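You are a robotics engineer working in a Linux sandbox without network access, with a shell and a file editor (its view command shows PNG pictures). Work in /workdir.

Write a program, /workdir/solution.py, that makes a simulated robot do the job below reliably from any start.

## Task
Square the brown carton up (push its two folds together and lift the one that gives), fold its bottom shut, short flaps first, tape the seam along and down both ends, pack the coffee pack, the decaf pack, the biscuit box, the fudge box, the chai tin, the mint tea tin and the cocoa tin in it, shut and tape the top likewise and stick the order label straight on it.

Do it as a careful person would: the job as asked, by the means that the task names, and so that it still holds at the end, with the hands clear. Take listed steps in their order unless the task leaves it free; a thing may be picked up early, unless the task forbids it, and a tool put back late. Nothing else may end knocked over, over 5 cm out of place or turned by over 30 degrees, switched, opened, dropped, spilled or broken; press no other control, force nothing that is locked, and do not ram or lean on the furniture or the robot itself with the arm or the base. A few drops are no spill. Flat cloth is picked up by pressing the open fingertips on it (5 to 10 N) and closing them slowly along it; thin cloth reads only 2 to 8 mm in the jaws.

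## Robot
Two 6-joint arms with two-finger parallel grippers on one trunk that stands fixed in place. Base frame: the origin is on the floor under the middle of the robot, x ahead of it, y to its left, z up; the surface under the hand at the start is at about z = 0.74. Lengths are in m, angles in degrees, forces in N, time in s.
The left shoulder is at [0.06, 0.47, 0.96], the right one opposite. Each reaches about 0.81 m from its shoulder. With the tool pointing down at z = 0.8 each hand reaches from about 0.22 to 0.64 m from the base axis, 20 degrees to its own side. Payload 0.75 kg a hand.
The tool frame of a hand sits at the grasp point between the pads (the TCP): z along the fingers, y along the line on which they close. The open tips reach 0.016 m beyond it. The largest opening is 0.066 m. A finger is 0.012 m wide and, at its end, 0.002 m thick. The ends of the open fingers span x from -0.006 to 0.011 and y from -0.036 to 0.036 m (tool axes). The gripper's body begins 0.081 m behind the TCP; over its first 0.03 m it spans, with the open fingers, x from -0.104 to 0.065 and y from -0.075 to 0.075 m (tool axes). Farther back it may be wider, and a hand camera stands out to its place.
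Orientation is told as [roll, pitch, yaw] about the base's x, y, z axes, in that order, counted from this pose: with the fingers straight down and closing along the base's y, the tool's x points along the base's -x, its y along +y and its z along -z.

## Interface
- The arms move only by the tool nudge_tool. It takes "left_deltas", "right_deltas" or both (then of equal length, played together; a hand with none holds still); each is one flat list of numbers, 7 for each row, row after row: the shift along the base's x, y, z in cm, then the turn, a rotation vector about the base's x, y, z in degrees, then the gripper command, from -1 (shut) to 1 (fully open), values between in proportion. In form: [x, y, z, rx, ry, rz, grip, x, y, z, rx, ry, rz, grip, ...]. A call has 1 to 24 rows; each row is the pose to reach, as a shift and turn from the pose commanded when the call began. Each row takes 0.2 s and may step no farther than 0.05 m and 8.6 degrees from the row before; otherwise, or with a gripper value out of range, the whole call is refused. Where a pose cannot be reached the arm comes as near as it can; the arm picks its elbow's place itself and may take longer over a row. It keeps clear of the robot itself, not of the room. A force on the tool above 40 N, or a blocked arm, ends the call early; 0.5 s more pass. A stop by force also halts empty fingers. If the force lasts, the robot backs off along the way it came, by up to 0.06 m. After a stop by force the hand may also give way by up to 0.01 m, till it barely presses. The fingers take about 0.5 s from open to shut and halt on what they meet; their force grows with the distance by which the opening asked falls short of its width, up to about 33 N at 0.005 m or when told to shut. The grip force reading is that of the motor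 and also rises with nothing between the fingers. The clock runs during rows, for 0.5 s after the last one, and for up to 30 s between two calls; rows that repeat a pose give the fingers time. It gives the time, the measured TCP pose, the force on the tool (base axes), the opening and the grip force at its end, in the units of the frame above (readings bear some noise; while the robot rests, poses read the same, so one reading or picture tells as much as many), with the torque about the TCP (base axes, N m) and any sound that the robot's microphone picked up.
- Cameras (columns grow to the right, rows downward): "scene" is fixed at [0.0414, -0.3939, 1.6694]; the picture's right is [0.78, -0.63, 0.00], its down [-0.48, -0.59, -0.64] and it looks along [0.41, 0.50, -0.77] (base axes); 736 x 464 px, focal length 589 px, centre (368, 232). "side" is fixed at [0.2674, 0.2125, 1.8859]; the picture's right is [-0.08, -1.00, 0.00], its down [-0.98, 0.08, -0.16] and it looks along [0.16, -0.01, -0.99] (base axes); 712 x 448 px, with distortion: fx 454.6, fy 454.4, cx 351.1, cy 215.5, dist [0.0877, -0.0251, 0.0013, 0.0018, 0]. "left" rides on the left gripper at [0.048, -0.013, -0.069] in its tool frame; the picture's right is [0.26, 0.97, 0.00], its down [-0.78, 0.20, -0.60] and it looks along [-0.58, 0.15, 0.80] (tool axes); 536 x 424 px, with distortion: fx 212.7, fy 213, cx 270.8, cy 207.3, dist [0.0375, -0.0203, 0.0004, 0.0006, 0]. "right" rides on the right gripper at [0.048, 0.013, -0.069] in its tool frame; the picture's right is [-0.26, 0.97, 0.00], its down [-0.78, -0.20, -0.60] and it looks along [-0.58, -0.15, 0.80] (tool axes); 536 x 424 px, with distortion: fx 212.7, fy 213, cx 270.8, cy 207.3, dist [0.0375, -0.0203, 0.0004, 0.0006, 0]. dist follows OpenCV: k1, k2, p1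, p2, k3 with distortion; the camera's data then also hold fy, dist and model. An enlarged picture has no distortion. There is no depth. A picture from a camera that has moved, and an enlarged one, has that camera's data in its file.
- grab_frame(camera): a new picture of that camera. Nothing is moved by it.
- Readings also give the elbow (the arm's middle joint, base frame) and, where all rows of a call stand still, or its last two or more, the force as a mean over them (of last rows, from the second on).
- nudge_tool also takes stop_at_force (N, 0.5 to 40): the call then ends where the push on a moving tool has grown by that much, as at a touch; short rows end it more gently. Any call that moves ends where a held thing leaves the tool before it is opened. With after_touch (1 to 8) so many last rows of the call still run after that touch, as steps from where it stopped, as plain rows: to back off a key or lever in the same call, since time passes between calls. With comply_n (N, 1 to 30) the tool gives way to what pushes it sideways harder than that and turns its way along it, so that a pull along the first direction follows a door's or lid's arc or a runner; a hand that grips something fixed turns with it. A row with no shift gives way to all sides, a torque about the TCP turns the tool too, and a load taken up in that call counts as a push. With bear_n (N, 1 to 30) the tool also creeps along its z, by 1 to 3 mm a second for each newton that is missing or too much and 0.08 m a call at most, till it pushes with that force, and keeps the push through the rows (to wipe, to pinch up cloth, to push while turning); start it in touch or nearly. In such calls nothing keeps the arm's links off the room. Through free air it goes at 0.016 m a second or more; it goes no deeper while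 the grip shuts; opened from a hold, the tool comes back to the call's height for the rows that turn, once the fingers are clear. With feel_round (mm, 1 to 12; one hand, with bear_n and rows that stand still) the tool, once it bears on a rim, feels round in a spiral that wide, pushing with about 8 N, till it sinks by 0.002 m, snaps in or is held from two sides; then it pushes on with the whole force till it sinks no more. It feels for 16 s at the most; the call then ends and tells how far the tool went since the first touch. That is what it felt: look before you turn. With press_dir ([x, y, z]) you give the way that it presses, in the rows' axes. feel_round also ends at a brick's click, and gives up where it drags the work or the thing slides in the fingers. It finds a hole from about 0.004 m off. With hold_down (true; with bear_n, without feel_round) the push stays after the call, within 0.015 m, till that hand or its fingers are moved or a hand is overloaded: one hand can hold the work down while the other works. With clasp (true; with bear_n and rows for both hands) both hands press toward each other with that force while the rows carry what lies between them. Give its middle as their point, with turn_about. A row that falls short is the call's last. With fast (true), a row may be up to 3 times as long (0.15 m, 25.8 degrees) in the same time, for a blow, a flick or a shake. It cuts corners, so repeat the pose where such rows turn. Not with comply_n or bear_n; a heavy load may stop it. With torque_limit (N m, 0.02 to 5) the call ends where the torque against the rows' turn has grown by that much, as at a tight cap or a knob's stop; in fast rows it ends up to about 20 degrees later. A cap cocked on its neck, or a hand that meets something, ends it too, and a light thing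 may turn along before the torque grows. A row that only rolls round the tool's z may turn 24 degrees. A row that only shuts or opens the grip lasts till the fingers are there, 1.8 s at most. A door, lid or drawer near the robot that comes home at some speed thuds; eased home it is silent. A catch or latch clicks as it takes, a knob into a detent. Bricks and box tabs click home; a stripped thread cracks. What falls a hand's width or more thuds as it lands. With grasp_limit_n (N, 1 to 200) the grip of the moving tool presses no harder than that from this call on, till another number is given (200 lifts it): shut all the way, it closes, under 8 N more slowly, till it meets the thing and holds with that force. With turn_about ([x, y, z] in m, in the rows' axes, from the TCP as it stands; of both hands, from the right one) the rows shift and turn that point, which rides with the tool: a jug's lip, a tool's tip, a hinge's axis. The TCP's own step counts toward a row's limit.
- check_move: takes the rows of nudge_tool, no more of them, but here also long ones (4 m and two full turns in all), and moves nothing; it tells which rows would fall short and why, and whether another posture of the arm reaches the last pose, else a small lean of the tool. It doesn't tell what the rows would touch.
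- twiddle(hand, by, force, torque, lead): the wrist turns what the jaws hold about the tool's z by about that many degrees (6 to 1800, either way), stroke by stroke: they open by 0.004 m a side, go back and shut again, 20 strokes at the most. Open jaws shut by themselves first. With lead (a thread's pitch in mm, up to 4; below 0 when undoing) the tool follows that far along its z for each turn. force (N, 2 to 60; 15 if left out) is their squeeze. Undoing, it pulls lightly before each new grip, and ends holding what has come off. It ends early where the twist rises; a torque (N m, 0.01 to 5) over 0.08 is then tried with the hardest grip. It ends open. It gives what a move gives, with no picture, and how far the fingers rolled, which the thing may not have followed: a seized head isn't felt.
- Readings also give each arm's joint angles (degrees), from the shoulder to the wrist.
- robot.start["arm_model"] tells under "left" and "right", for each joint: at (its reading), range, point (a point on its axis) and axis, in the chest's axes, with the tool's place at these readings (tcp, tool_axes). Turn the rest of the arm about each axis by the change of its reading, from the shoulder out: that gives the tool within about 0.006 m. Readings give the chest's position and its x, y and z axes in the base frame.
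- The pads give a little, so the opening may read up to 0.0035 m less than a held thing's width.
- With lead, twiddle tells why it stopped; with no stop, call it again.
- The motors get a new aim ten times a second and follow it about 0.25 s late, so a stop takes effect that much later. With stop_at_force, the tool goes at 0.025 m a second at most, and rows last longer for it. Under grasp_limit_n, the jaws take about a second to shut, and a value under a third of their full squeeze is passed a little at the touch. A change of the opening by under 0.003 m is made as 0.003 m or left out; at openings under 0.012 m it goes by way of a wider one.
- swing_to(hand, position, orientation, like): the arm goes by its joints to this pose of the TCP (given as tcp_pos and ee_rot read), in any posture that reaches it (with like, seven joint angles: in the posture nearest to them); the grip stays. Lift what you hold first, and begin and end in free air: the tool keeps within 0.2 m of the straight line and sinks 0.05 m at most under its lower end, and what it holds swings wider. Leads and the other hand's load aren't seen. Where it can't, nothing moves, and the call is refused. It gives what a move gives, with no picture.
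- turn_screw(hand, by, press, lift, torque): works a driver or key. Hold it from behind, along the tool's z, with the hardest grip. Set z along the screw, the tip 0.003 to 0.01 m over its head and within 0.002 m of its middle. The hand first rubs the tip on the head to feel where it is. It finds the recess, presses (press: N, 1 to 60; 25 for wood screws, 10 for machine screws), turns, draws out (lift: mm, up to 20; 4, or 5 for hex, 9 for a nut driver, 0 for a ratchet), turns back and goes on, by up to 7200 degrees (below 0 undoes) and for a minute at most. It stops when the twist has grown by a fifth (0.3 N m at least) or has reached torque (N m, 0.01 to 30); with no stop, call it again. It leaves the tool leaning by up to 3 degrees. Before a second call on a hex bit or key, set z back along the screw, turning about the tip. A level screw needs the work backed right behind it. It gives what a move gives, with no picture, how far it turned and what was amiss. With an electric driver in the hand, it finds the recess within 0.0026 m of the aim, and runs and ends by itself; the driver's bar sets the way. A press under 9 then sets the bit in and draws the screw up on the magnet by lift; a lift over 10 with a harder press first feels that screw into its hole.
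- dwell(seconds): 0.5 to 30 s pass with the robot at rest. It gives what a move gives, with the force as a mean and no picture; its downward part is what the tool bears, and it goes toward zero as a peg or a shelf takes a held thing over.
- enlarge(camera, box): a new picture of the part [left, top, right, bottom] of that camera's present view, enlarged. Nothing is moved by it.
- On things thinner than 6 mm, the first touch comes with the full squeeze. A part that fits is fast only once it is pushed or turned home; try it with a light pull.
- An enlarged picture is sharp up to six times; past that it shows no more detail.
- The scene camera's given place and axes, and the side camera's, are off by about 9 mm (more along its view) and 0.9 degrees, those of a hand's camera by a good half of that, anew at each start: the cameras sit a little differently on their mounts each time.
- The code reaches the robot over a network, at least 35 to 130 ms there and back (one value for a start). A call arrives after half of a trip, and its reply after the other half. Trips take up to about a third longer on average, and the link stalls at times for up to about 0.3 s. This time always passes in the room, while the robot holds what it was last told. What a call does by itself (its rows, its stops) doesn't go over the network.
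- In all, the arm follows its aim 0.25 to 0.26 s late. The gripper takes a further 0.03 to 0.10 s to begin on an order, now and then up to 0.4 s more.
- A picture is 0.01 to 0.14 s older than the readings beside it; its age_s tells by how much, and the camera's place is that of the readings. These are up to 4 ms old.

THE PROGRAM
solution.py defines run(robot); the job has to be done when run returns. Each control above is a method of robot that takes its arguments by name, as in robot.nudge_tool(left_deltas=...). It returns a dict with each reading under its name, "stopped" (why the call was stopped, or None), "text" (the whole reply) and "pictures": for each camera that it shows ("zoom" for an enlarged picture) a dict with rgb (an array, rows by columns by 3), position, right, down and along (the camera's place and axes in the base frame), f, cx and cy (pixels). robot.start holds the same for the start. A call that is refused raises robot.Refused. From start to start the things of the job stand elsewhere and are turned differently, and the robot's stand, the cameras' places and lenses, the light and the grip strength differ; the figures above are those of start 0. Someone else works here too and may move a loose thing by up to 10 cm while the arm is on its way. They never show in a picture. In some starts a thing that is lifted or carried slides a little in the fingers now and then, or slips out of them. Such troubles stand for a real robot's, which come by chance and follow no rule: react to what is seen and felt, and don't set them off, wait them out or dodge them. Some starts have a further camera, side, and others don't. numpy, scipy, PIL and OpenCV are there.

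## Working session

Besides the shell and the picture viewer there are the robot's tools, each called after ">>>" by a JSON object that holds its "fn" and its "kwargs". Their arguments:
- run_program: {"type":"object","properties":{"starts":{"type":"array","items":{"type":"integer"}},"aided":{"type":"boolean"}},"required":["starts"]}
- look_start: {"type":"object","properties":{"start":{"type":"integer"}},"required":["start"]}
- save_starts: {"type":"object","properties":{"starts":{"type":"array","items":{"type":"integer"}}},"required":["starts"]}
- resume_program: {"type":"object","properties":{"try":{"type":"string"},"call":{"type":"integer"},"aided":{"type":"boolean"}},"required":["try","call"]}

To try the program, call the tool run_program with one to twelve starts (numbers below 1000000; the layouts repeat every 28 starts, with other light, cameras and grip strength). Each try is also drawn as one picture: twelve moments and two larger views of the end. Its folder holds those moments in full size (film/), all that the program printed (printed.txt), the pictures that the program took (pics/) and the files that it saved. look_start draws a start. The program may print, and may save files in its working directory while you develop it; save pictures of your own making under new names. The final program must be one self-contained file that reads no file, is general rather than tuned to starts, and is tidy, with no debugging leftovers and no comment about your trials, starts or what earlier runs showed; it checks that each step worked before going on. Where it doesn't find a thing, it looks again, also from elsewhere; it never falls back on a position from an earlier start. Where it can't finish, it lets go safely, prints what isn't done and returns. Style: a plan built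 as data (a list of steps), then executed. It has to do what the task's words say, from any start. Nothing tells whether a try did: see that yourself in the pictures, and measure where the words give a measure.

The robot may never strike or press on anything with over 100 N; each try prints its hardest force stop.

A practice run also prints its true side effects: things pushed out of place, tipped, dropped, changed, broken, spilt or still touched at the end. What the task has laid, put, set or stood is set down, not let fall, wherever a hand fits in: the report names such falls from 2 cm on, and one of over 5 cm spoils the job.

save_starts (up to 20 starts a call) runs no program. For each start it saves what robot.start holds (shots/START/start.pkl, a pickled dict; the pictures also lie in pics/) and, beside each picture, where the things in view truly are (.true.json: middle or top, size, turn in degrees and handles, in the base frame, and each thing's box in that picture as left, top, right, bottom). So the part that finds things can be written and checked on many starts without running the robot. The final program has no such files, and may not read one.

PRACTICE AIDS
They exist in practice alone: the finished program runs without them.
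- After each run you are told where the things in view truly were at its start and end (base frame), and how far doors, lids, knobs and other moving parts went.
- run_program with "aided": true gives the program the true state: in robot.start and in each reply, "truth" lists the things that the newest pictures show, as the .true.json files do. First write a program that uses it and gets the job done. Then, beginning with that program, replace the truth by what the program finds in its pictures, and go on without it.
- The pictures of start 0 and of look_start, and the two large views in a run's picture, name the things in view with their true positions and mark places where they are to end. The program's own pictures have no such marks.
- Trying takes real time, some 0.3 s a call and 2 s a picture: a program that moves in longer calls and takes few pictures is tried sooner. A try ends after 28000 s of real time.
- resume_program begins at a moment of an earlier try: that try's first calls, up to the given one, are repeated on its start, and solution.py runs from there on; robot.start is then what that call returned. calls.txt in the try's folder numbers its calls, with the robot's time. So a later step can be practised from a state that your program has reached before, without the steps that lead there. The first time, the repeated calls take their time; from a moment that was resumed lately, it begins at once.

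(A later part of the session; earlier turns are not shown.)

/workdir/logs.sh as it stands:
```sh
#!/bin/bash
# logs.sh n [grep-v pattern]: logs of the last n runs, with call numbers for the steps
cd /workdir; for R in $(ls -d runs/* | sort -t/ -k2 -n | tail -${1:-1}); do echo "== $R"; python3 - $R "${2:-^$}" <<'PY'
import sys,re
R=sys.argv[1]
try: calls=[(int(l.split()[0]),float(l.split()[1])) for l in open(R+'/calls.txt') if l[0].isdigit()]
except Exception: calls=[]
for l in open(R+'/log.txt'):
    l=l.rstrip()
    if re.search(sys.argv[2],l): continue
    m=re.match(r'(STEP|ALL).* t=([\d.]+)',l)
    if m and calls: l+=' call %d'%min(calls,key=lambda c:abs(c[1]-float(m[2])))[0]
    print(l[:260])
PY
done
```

>>> {"fn": "resume_program", "kwargs": {"try": "119_start6", "call": 326, "aided": true}}

```text
start 6: the program ran to its end; ended at 588 s after 20 calls; force stops 0; side effects: none; picture: runs/120_start6/film.png
truly, at the start (base frame, m): brown carton middle [0.5, -0.035, 0.742], turned -90.0 degrees; coffee pack middle [0.401, 0.21, 0.757], turned 21.0 degrees; brown carton inside top [0.455, -0.035, 0.828], turned -90.0 degrees; decaf pack middle [0.561, 0.382, 0.757], turned -132.0 degrees; biscuit box middle [0.56, 0.18, 0.755], turned -88.0 degrees; fudge box middle [0.663, 0.158, 0.754], turned 84.0 degrees; chai tin middle [0.681, 0.352, 0.758], turned -111.0 degrees; mint tea tin middle [0.443, 0.369, 0.758], turned 122.0 degrees; cocoa tin middle [0.357, 0.319, 0.758], turned 59.0 degrees; order label middle [0.745, -0.42, 0.815], turned -90.0 degrees; brown carton front bottom flap middle [0.406, -0.035, 0.742], turned to 0.0 degrees (shut 90.0, open 0.0); brown carton left bottom flap middle [0.41, 0.0, 0.749], turned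 to 0.0 degrees (shut 90.0, open 0.0); brown carton back bottom flap middle [0.406, -0.205, 0.752], turned to 0.0 degrees (shut 90.0, open 0.0); brown carton left wall middle [0.5, 0.0, 0.749], turned to 2.0 degrees (shut 90.0, open 0.0); brown carton back wall middle [0.5, -0.205, 0.752], turned to 178.0 degrees (shut 90.0, open 0.0); brown carton left top flap middle [0.59, 0.0, 0.749], turned to 0.0 degrees (shut 90.0, open 0.0)
truly, at the end (base frame, m): brown carton middle [0.468, 0.002, 0.792], turned -55.0 degrees; coffee pack middle [0.417, 0.023, 0.764], turned -49.0 degrees; brown carton inside top [0.397, -0.048, 0.748], turned -55.0 degrees; decaf pack middle [0.475, -0.062, 0.764], turned 126.0 degrees; biscuit box middle [0.322, -0.045, 0.762], turned -58.0 degrees; fudge box middle [0.38, -0.132, 0.761], turned 124.0 degrees; chai tin middle [0.43, -0.105, 0.765], turned -146.0 degrees; mint tea tin middle [0.395, -0.048, 0.762], turned 34.0 degrees; cocoa tin middle [0.411, 0.287, 0.758], turned 57.0 degrees; order label middle [0.745, -0.42, 0.815], turned -90.0 degrees; brown carton right top flap middle [0.468, -0.151, 0.882], turned to -0.0 degrees (shut 90.0, open 0.0); brown carton back top flap middle [0.33, -0.102, 0.886], turned to 1.4 degrees (shut 90.0, open 0.0); brown carton left top flap middle [0.329, 0.05, 0.882], turned to -0.0 degrees (shut 90.0, open 0.0); brown carton right wall middle [0.468, -0.151, 0.792], turned to 87.7 degrees (shut 90.0, open 0.0); brown carton left wall middle [0.329, 0.05, 0.792], turned to 87.7 degrees (shut 90.0, open 0.0); brown carton back wall middle [0.329, -0.102, 0.792], turned to 92.3 degrees (shut 90.0, open 0.0)
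truly, parts that move: brown carton front bottom flap turns from 90 (shut) to 0 (open) degrees: 0 at the start, 0 to 90.2 on the way, 90.2 at the end; brown carton left bottom flap turns from 90 (shut) to 0 (open) degrees: 0 at the start, 0 to 90 on the way, 89.9 at the end; brown carton back bottom flap turns from 90 (shut) to 0 (open) degrees: 0 at the start, 0 to 90.2 on the way, 90.2 at the end; brown carton left wall turns from 90 (shut) to 0 (open) degrees: 2 at the start, 2 to 87.7 on the way, 87.7 at the end; brown carton back wall turns from 90 (shut) to 0 (open) degrees: 178 at the start, 92.3 to 178 on the way, 92.3 at the end; brown carton left top flap turns from 90 (shut) to 0 (open) degrees: 0 at the start, 0 to 0 on the way, -0 at the end; brown carton right top flap turns from 90 (shut) to 0 (open) degrees: -0 at the start, -0 to -0 on the way, -0 at the end; brown carton back top flap turns from 90 (shut) to 0 (open) degrees: 1.4 at the start, 1.4 to 1.4 on the way, 1.4 at the end
```

```bash
cd /workdir; ./logs.sh 1
```

```text
== runs/120_start6
resume (np.float64(0.01), (13, 2))
STEP 13.2 pack cocoa tin t=566.7 call 326
   confirm True q0.72 coco(-11,0,0)
   pick_out True q0.73 coco(-43,18,1)
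   confirm True q0.73 coco(-43,18,1)
   FAILED t=576.9 | l p(357,311,772) e(-2,0,-2) r0.3 F(-1,1,3) o29.0 | r p(375,-321,1063) e(0,1,-2) r0.4 F(-1,0,0) o65.9
    est (389,-51,793) y-56 sh86 U(1,2,-9,0) | err(-9,-1,1) -0.2 up(0,0,10) phi88 lB=90
pack the cocoa tin: the cocoa tin isn't between the fingers
   watch t=585 m0.91 q0.82 n2 est (389,-51,793) y-56 sh86 U(0,2,0,0) | err(-9,-1,1) -0.3 up(0,0,10) phi88
   pick_out True q0.58 coco(-13,1,0)
STEP 13.3 check false t=587.5 call 343
   FAILED t=587.5 | l p(339,347,964) e(-2,1,3) r1.0 F(6,-2,1) o65.9 | r p(375,-321,1064) e(0,1,0) r0.4 F(2,1,2) o65.9
    est (389,-51,793) y-56 sh86 U(0,2,0,0) | err(-9,-1,1) -0.3 up(0,0,10) phi88
quit: check
```

```bash
cd /workdir; ls; ls src; wc -l src/*.py; cat build.sh; cat src/opts.py; cat src/dev.py; cat logs.sh; cat show.sh
```

```text
__pycache__
build.sh
cal
calib1.py
ed.py
lay.pkl
logs.sh
mont.py
off.py
old
pics
runs
shots
show.sh
solution.py
src
start0
states
t1.py
t10.py
t11.py
t12.py
t13.py
t14.py
t15.py
t16.py
t17.py
t18.py
t19.py
t2.py
t20.py
t21.py
t22.py
t23.py
t24.py
t25.py
t26.py
t27.py
t28.py
t3.py
t4.py
t5.py
t6.py
t7.py
t8.py
t9.py
tools.py
truecal.pkl
u1.py
u2.py
u3.py
u4.py
u5.py
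u6.py
u7.py
u8.py
u9.py
v
calib.py
core.py
dev.py
fold.py
job.py
label.py
opts.py
pack.py
plan.py
rig.py
see.py
tape.py
    83 src/calib.py
   241 src/core.py
   184 src/dev.py
   233 src/fold.py
   206 src/job.py
    69 src/label.py
     1 src/opts.py
   220 src/pack.py
    79 src/plan.py
   197 src/rig.py
   433 src/see.py
   136 src/tape.py
  2082 total
#!/bin/bash
# build.sh [final] : concatenates the sources into solution.py
cd /workdir; F="core see calib rig job fold tape pack label plan"; [ "$1" != final ] && F="$F dev opts"
for f in $F; do [ -f src/$f.py ] && { cat src/$f.py; echo; echo; }; done | sed -e :a -e '/^\n*$/{$d;N;ba' -e '}' > solution.py; python3 -m py_compile solution.py
STOP=None; MOST_FAILS=1; D["verbose"]=0
# ================================================================ DEV
import time, pickle, builtins, os, glob, traceback
from PIL import Image
np.set_printoptions(precision=4, suppress=True, linewidth=200)
_log = open('log.txt', 'w')
def print(*a, **k):
    builtins.print(*a, **k, file=_log); _log.flush()
def ints(v): return '(' + ','.join(str(int(round(float(x)))) for x in v) + ')'
class Quit(Exception): pass
D = dict(truth={}, n=0, job=None, verbose=False)
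def now(): return D['job'].rig.reply.get('time', -1)
def st(tag='', who='lr'):
    s = '   %s t=%.1f' % (tag, now())
    for a in D['job'].arms:
        if a.name[0] in who: s += ' | %s p%s e%s r%.1f F%s o%.1f' % (a.name[0], ints(1000*a.pose.p), ints(1000*(a.pose.p - a.aim.p)), a.pose.gap(a.aim)[1], ints(a.force), 1000*a.opening)
    print(s)
class Spy:
    def __init__(self, robot): self.robot, self.start, self.Refused = robot, robot.start, robot.Refused
    def __getattr__(self, k): return getattr(self.robot, k)
    def grab_frame(self, camera):
        r = self.robot.grab_frame(camera=camera); D['truth'] = {t['name']: t for t in r.get('truth') or []}; D.setdefault('all', {}).update(D['truth']); D['shot'] = r
        return r
def snap(cam='scene', name=None, at=None, size=0.45):
    robot = D['job'].rig.robot; r = robot.grab_frame(cam); p = r['pictures'][cam]
    if at is not None:
        v = View(p); c = v.project(at)[0]; h = size / 2 * v.K[0, 0] / norm(v.pose.p - at); H, W = v.rgb.shape[:2]
        p = robot.enlarge(camera=cam, box=[int(b) for b in (max(0, c[0] - h * 1.5), max(0, c[1] - h), min(W, c[0] + h * 1.5), min(H, c[1] + h))])['pictures']['zoom']
    Image.fromarray(p['rgb']).save('%s.png' % (name or 's%04d' % now()))
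def true_box(T=None):
    from scipy.optimize import least_squares
    T={k.replace('brown carton ',''):t for k,t in (T or D['truth']).items() if 'pivot' in t}
    if len(T)<2: return None
    phi=[t['now'] if k!='back wall' else 180-t['now'] for k,t in T.items() if 'wall' in k]
    def model(phi):
        c,s=math.cos(math.radians(phi)),math.sin(math.radians(phi)); u=vec(-c,s,0); n=vec(s,c,0); m={}
        for e,sg in (('bottom',-1),('top',1)):
            m['front %s flap'%e]=(-0.085*u+vec(0,-0.00175,0.051*sg),-sg*X); m['back %s flap'%e]=(0.085*u+vec(0,0.00175,0.051*sg),sg*X)
            m['right %s flap'%e]=(-0.12*X-0.00175*n+0.047*sg*Z,sg*u); m['left %s flap'%e]=(0.12*X+0.00175*n+0.047*sg*Z,-sg*u)
        m['right wall']=(-0.12*X-0.085*u,-Z); m['back wall']=(-0.12*X+0.085*u,-Z); m['left wall']=(0.12*X+0.085*u,-Z)
        return m
    def res(x):
        P=Pose(x[:3],from_turn(x[3:6])); m=model(x[6])
        return np.concatenate([np.r_[P@m[k][0]-t['pivot'],0.05*(P.R@m[k][1]-t['axis'])] for k,t in T.items()]+[[(x[6]-p)*0.01 for p in phi],[(x[6]-90)*1e-5]])
    best=None
    for r in ([70,70,70],[0,0,0],[170,0,0],[0,170,0],[0,0,170],[120,120,0]):
        b=least_squares(res,np.r_[0.45,0,0.85,r,90]); best=b if best is None or b.cost<best.cost else best
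        if best.cost<1e-5: break
    x=best.x
    return Pose(x[:3],from_turn(x[3:6])),x[6],{k.replace(' bottom flap','B').replace(' top flap','T'):round(t['now']) for k,t in T.items() if 'flap' in k}
def box_line(T=None):
    c=D['job'].carton; b=true_box(T); s='est %s y%.0f sh%.0f U%s'%(ints(1000*c.pose.p),c.state[2],c.state[3],ints(c.state[8:]))
    if b:
        B,phi,fl=b; hd=lambda P: math.degrees(math.atan2(P.R[1,0],P.R[0,0]))
        s+=' | err%s %.1f up%s phi%.0f '%(ints(1000*(c.pose.p-B.p)),wrap(hd(c.pose)-hd(B),180),ints(10*B.R[:,2]),phi)+' '.join(sorted('%s%s=%d'%(k[0],k[-1],v) for k,v in fl.items() if abs(v)>2))
    return s
def thing_line(t):
    tr=next((v for k,v in D.get('all',{}).items() if k.endswith(t.name)),None)
    if t.pose is None: return t.name[:4]+' none'
    return '%s%s'%(t.name[:4],ints([*(1000*(t.state[:2]-tr['centre'][:2])),wrap(t.state[2]-tr['yaw'],t.period)])+('T%d'%tr['tilt'] if tr.get('tilt',0)>3 else '') if tr else '?')
def keep(views, tag):
    D['n'] += 1
    job=D['job']
    pickle.dump(dict(views=[dict(jpg=cv2.imencode('.png',v.rgb)[1],pose=(v.pose.p,v.pose.R),K=v.K,dist=v.dist,arm=v.arm.name,grey=v.arm.grey,clear=np.packbits(v.clear),tool=(v.arm.pose.p,v.arm.pose.R)) for v in views],
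        carton=(job.carton.state,job.carton.lying),things={t.name:t.state for t in job.things},truth=D.get('all'),fresh=D['truth']),open('v%04d_%s.pkl'%(now(),tag),'wb'))
def wrapm(cls, name, after=None, before=None):
    if not hasattr(cls,name): return
    f=getattr(cls,name)
    def g(self,*a,**k):
        if before: before(self,*a,**k)
        r=f(self,*a,**k)
        if after: after(self,r,*a,**k)
        return r
    g.__name__=name; setattr(cls,name,g)
_refine,_match=refine,match
def refine(views,thing,*a,**k):
    r=_refine(views,thing,*a,**k); D['q']=r; D['views']=views; return r
def match(views,thing,*a,**k):
    before=thing.state; r=_match(views,thing,*a,**k); D['m']=r; D['views']=views; D['moved']=thing.state-before; return r
_look=Rig.look
def _look2(self,arm):
    v=_look(self,arm); D.setdefault('recent',[]).append(D['truth']); return v
Rig.look=_look2
def merged(n):
    T={}
    for t in D['recent'][-n:]: T.update(t)
    return T
wrapm(Eyes,'watch',lambda j,r,*a:(print('   watch t=%.0f m%.2f q%.2f n%d'%(now(),D['m'],D['q'],len(r)),box_line(merged(len(a) or 2))),keep(r,'watch')))
def _conf(j,r,t,views):
    if t is j.carton:
        if not r or D['verbose']: print('   confirm',r,'m%.2f'%D['m'],ints(D['moved'][:3]*vec(1000,1000,1)),box_line(merged(len(views))))
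    else: print('   confirm',r,'q%.2f'%D['q'],thing_line(t))
    keep(views,'confirm')
wrapm(Eyes,'confirm',_conf)
wrapm(Eyes,'pick_out',lambda j,r,t,v,a:(print('   pick_out',r,'q%.2f'%D.get('q',0),thing_line(t)),len(v)<5 and keep(v,'pick')))
wrapm(Eyes,'survey',lambda j,r:print('   ',*[thing_line(t) for t in j.things],box_line(D['all'])))
def gun_line(job):
    t=D['truth'].get('red tape gun'); h=job.held; h.arrange(h.state); P=h.pose@Pose((0,0,0.029))
    return 'gun %s %s '%(ints(1000*h.state[:3]),np.round(h.state[3:],1))+(t and 'err %s yaw %.1f tilt %.1f'%(ints(1000*job.carton.top.R.T@(P.p-t['centre'])),wrap(math.degrees(math.atan2(P.R[1,0],P.R[0,0]))-t['yaw']),math.degrees(math.acos(P.R[2,2]))-t['tilt']) or '')
wrapm(Taper,'tape',lambda j,r,*a:D.update(taping=0),lambda j,*a:D.update(taping=1))
def _cg(j,r):
    q=_refine(D['views'],j.held,(0.01,0.001,0.005,1.5,8,2)); print('   check t=%.0f q%.2f'%(now(),q),gun_line(j)); keep(D['views'],'gun')
wrapm(Taper,'check_gun',_cg)
def roller_line(j):
    R,T=j.right,j.carton.top; P=T.inv()@R.pose@R.in_hand
    return 'roller %s tilt %.1f skew %.1f pitch %.0f F%s load %.1f o%.1f left %s'%(ints(1000*(P@j.gun.contact)),math.degrees(P.R[2,2]),math.degrees(P.R[0,2]),math.degrees(math.asin(-P.R[2,0])),ints(T.R.T@R.felt()),norm(R.load),1000*R.opening,ints(1000*(j.left.pose.p-j.left.aim.p)))
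_take = Rig.take
def _take2(self, reply):
    extra = [l for l in reply['text'].split('\n') if not l.startswith(('time:', 'left_', 'right_', 'chest')) and 'joints allow' not in l and 'stops so far' not in l and l!='heard: rip']
    if extra: print('  >> t=%.1f' % reply.get('time', -1), ' / '.join(extra)[:170])
    _take(self, reply)
    if D['verbose']>1: st()
    if D['verbose'] and D.get('taping'): print('     t=%.1f'%now(),roller_line(D['job']),'rip' if 'rip' in reply['text'] else '')
Rig.take = _take2
def flat(v):
    return ('Pose',v.p,v.R) if isinstance(v,Pose) else v
def unflat(v):
    return Pose(v[1],v[2]) if isinstance(v,tuple) and len(v)==3 and isinstance(v[0],str) and v[0]=='Pose' else v
def plain(o): return {k:flat(v) for k,v in vars(o).items() if isinstance(v,(Pose,np.ndarray,int,float,bool,str,type(None),np.floating,np.bool_))}
def save(job,where):
    d=dict(where=where,job=plain(job),arms=[plain(a) for a in job.arms],things=[plain(t) for t in job.things],carton=plain(job.carton),truth=D.get('all'),held=job.held.state if job.right.holds is job.gun else None,holds=[a.holds and a.holds.name for a in job.arms])
    pickle.dump(d,open('/workdir/states/%s_%07.1f.pkl'%(os.getpid(),now()),'wb'))
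def restore(job):
    t=job.rig.robot.start['time']; best=None
    if t<1: return (0,0)
    for f in sorted(glob.glob('/workdir/states/*.pkl'),key=os.path.getmtime):
        dt=t-float(f.split('_')[-1][:-4])
        if -25<dt<25:
            d=pickle.load(open(f,'rb')); e=sum(np.abs(s['joints']-a.joints).sum() for s,a in zip(d['arms'],job.arms))+0.02*abs(dt)
            if best is None or e<=best[0]+0.01: best=(e,d)
    print('resume',best and (round(best[0],2),best[1]['where']))
    d=best[1]; D['all']=d['truth'] or {}
    for o,s in zip([job,job.carton,*job.arms,*job.things],[d['job'],d['carton'],*d['arms'],*d['things']]): vars(o).update({k:unflat(v) for k,v in s.items() if o not in job.things or k in ('state','pose','on_table')})
    job.carton.arrange(job.carton.state)
    for a in job.arms: a.read(job.rig.reply)
    for a,n in zip(job.arms,d.get('holds',[None,None])): a.carry(n and next(t for t in job.things if t.name==n),a.in_hand)
    if job.gun_home is None: job.gun_home=job.gun.state
    if d.get('held') is not None: job.held=HeldGun(job.gun,job.right); job.held.arrange(d['held'])
    return d['where']
def good_line(job,t):
    tr=D['truth'].get(t.name); T=job.carton.top; b=true_box(); T=T.shifted(b[0].p-job.carton.pose.p) if b else T
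    return tr and 'at%s yaw %d tilt %d'%(ints(1000*(T.inv()@vec(*tr['centre']))),wrap(tr['yaw']-job.carton.state[2],t.period),tr['tilt'])
_search=search
def search(*a):
    D['search']=r=_search(*a); D['views']=a[0]; return r
wrapm(Packer,'sees_inside',lambda j,r,t:(print('   inside',r,'fit %.2f'%D['search'][1],good_line(j,t)),keep(D['views'],'packed')))
wrapm(Packer,'turn',lambda j,r,t:print('   turned t=%.0f'%now(),ints(t.state*vec(1000,1000,1))),lambda j,t:print('   turn',t.name,ints(t.state*vec(1000,1000,1))))
wrapm(Packer,'lift',lambda j,a,t,c:print('   lifted %s t=%.0f %s g%s z%s o%.1f'%(t.name,now(),a.name,ints(1000*a.in_hand.inv().p),ints(100*a.in_hand.inv().R[:,2]),1000*a.opening)))
wrapm(Packer,'spare_place',lambda j,r,a,b:print('   spare place',a.holds.name,ints(a.holds.state*vec(1000,1000,1))))
wrapm(Eyes,'set_down',lambda j,r,a,*b,**k:st('set down',a.name[0]))
_share=taped_share
def taped_share(views,*a):
    r=_share(views,*a); print('   taped share %.2f'%r); keep(views,'tape'); return r
def label_line(job):
    tr=D['truth'].get('order label'); return tr and 'label at%s yaw %.1f tilt %d'%(ints(1000*(job.carton.top.inv()@vec(*tr['centre']))),wrap(tr['yaw']+90-job.carton.state[2],180),tr['tilt'])
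wrapm(Labeller,'is_labelled',lambda j,r:print('   labelled',r,label_line(j),box_line()))
def run(robot):
    job=D['job']=Job(Spy(robot)); first=restore(job); t0=time.time(); first=globals().get('FIRST') or first
    def failed(e):
        st('FAILED'); snap('scene',None,job.carton.pose.p if job.carton.pose else vec(0.4,0,0.8),0.6); job.carton.pose and print('   ',box_line())
        if 'views' in D: keep(D['views'],'fail')
        D['fails']=D.get('fails',0)+1
        if D['fails']>MOST_FAILS: print('quit:',e); raise Quit()
    def logged(i,j,step,check=False):
        def f(job,*a):
            if D.get('skip',0)>j and not check: return
            D['skip']=0
            if STOP and (i,j)>=STOP: save(job,(i,j)); print('STEP %d.%d stop t=%.1f'%(i,j,now())); snap('scene','end',job.carton.pose.p); raise Quit()
            save(job,(i,j))
            if not check: print('STEP %d.%d %s %s t=%.1f'%(i,j,step.__name__,a[0] if a else '',now()))
            try: r=step(job,*a)
            except Failed as e: failed(e); raise
            if check and not r: print('STEP %d.%d check false t=%.1f'%(i,j,now())); failed('check')
            return r
        return f
    try:
        D['skip']=first[1]
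        if 'experiment' in globals(): return experiment(job)
        for i,(name,steps,check) in enumerate(PLAN):
            own=lambda j,s,c=False:(logged(i,j,getattr(Job,s[0].__name__),c),*s[1:])
            if i>=first[0] and not do_stage(job,name,[own(j,s) for j,s in enumerate(steps)],own(len(steps),check,True)): print('NOT DONE',name); job.let_go(); break
        else:
            print('ALL DONE t=%.0f real %.0f'%(now(),time.time()-t0)); save(job,(len(PLAN),0)); snap('scene','end',job.carton.pose.p)
    except Quit: pass
    except Exception: print(traceback.format_exc())
#!/bin/bash
# logs.sh n [grep-v pattern]: logs of the last n runs, with call numbers for the steps
cd /workdir; for R in $(ls -d runs/* | sort -t/ -k2 -n | tail -${1:-1}); do echo "== $R"; python3 - $R "${2:-^$}" <<'PY'
import sys,re
R=sys.argv[1]
try: calls=[(int(l.split()[0]),float(l.split()[1])) for l in open(R+'/calls.txt') if l[0].isdigit()]
except Exception: calls=[]
for l in open(R+'/log.txt'):
    l=l.rstrip()
    if re.search(sys.argv[2],l): continue
    m=re.match(r'(STEP|ALL).* t=([\d.]+)',l)
    if m and calls: l+=' call %d'%min(calls,key=lambda c:abs(c[1]-float(m[2])))[0]
    print(l[:260])
PY
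done
#!/bin/bash
# show.sh globs cols scale lines : log of the last run and a montage
set -f
cd /workdir; set +f; R=$(ls -d runs/* | sort -t/ -k2 -n | tail -1); echo $R
[ "${4:-60}" != 0 ] && cat $R/log.txt | cut -c1-330 | tail -${4:-60}
set -f; G=($1); set +f; F=""; for g in "${G[@]}"; do F="$F $(ls $R/$g.png 2>/dev/null)"; done
[ -n "$1" ] && python3 mont.py v/a.png ${2:-3} ${3:-0.7} 1.3 $F
echo "last call: $(tail -1 $R/calls.txt | cut -c1-60)"
```

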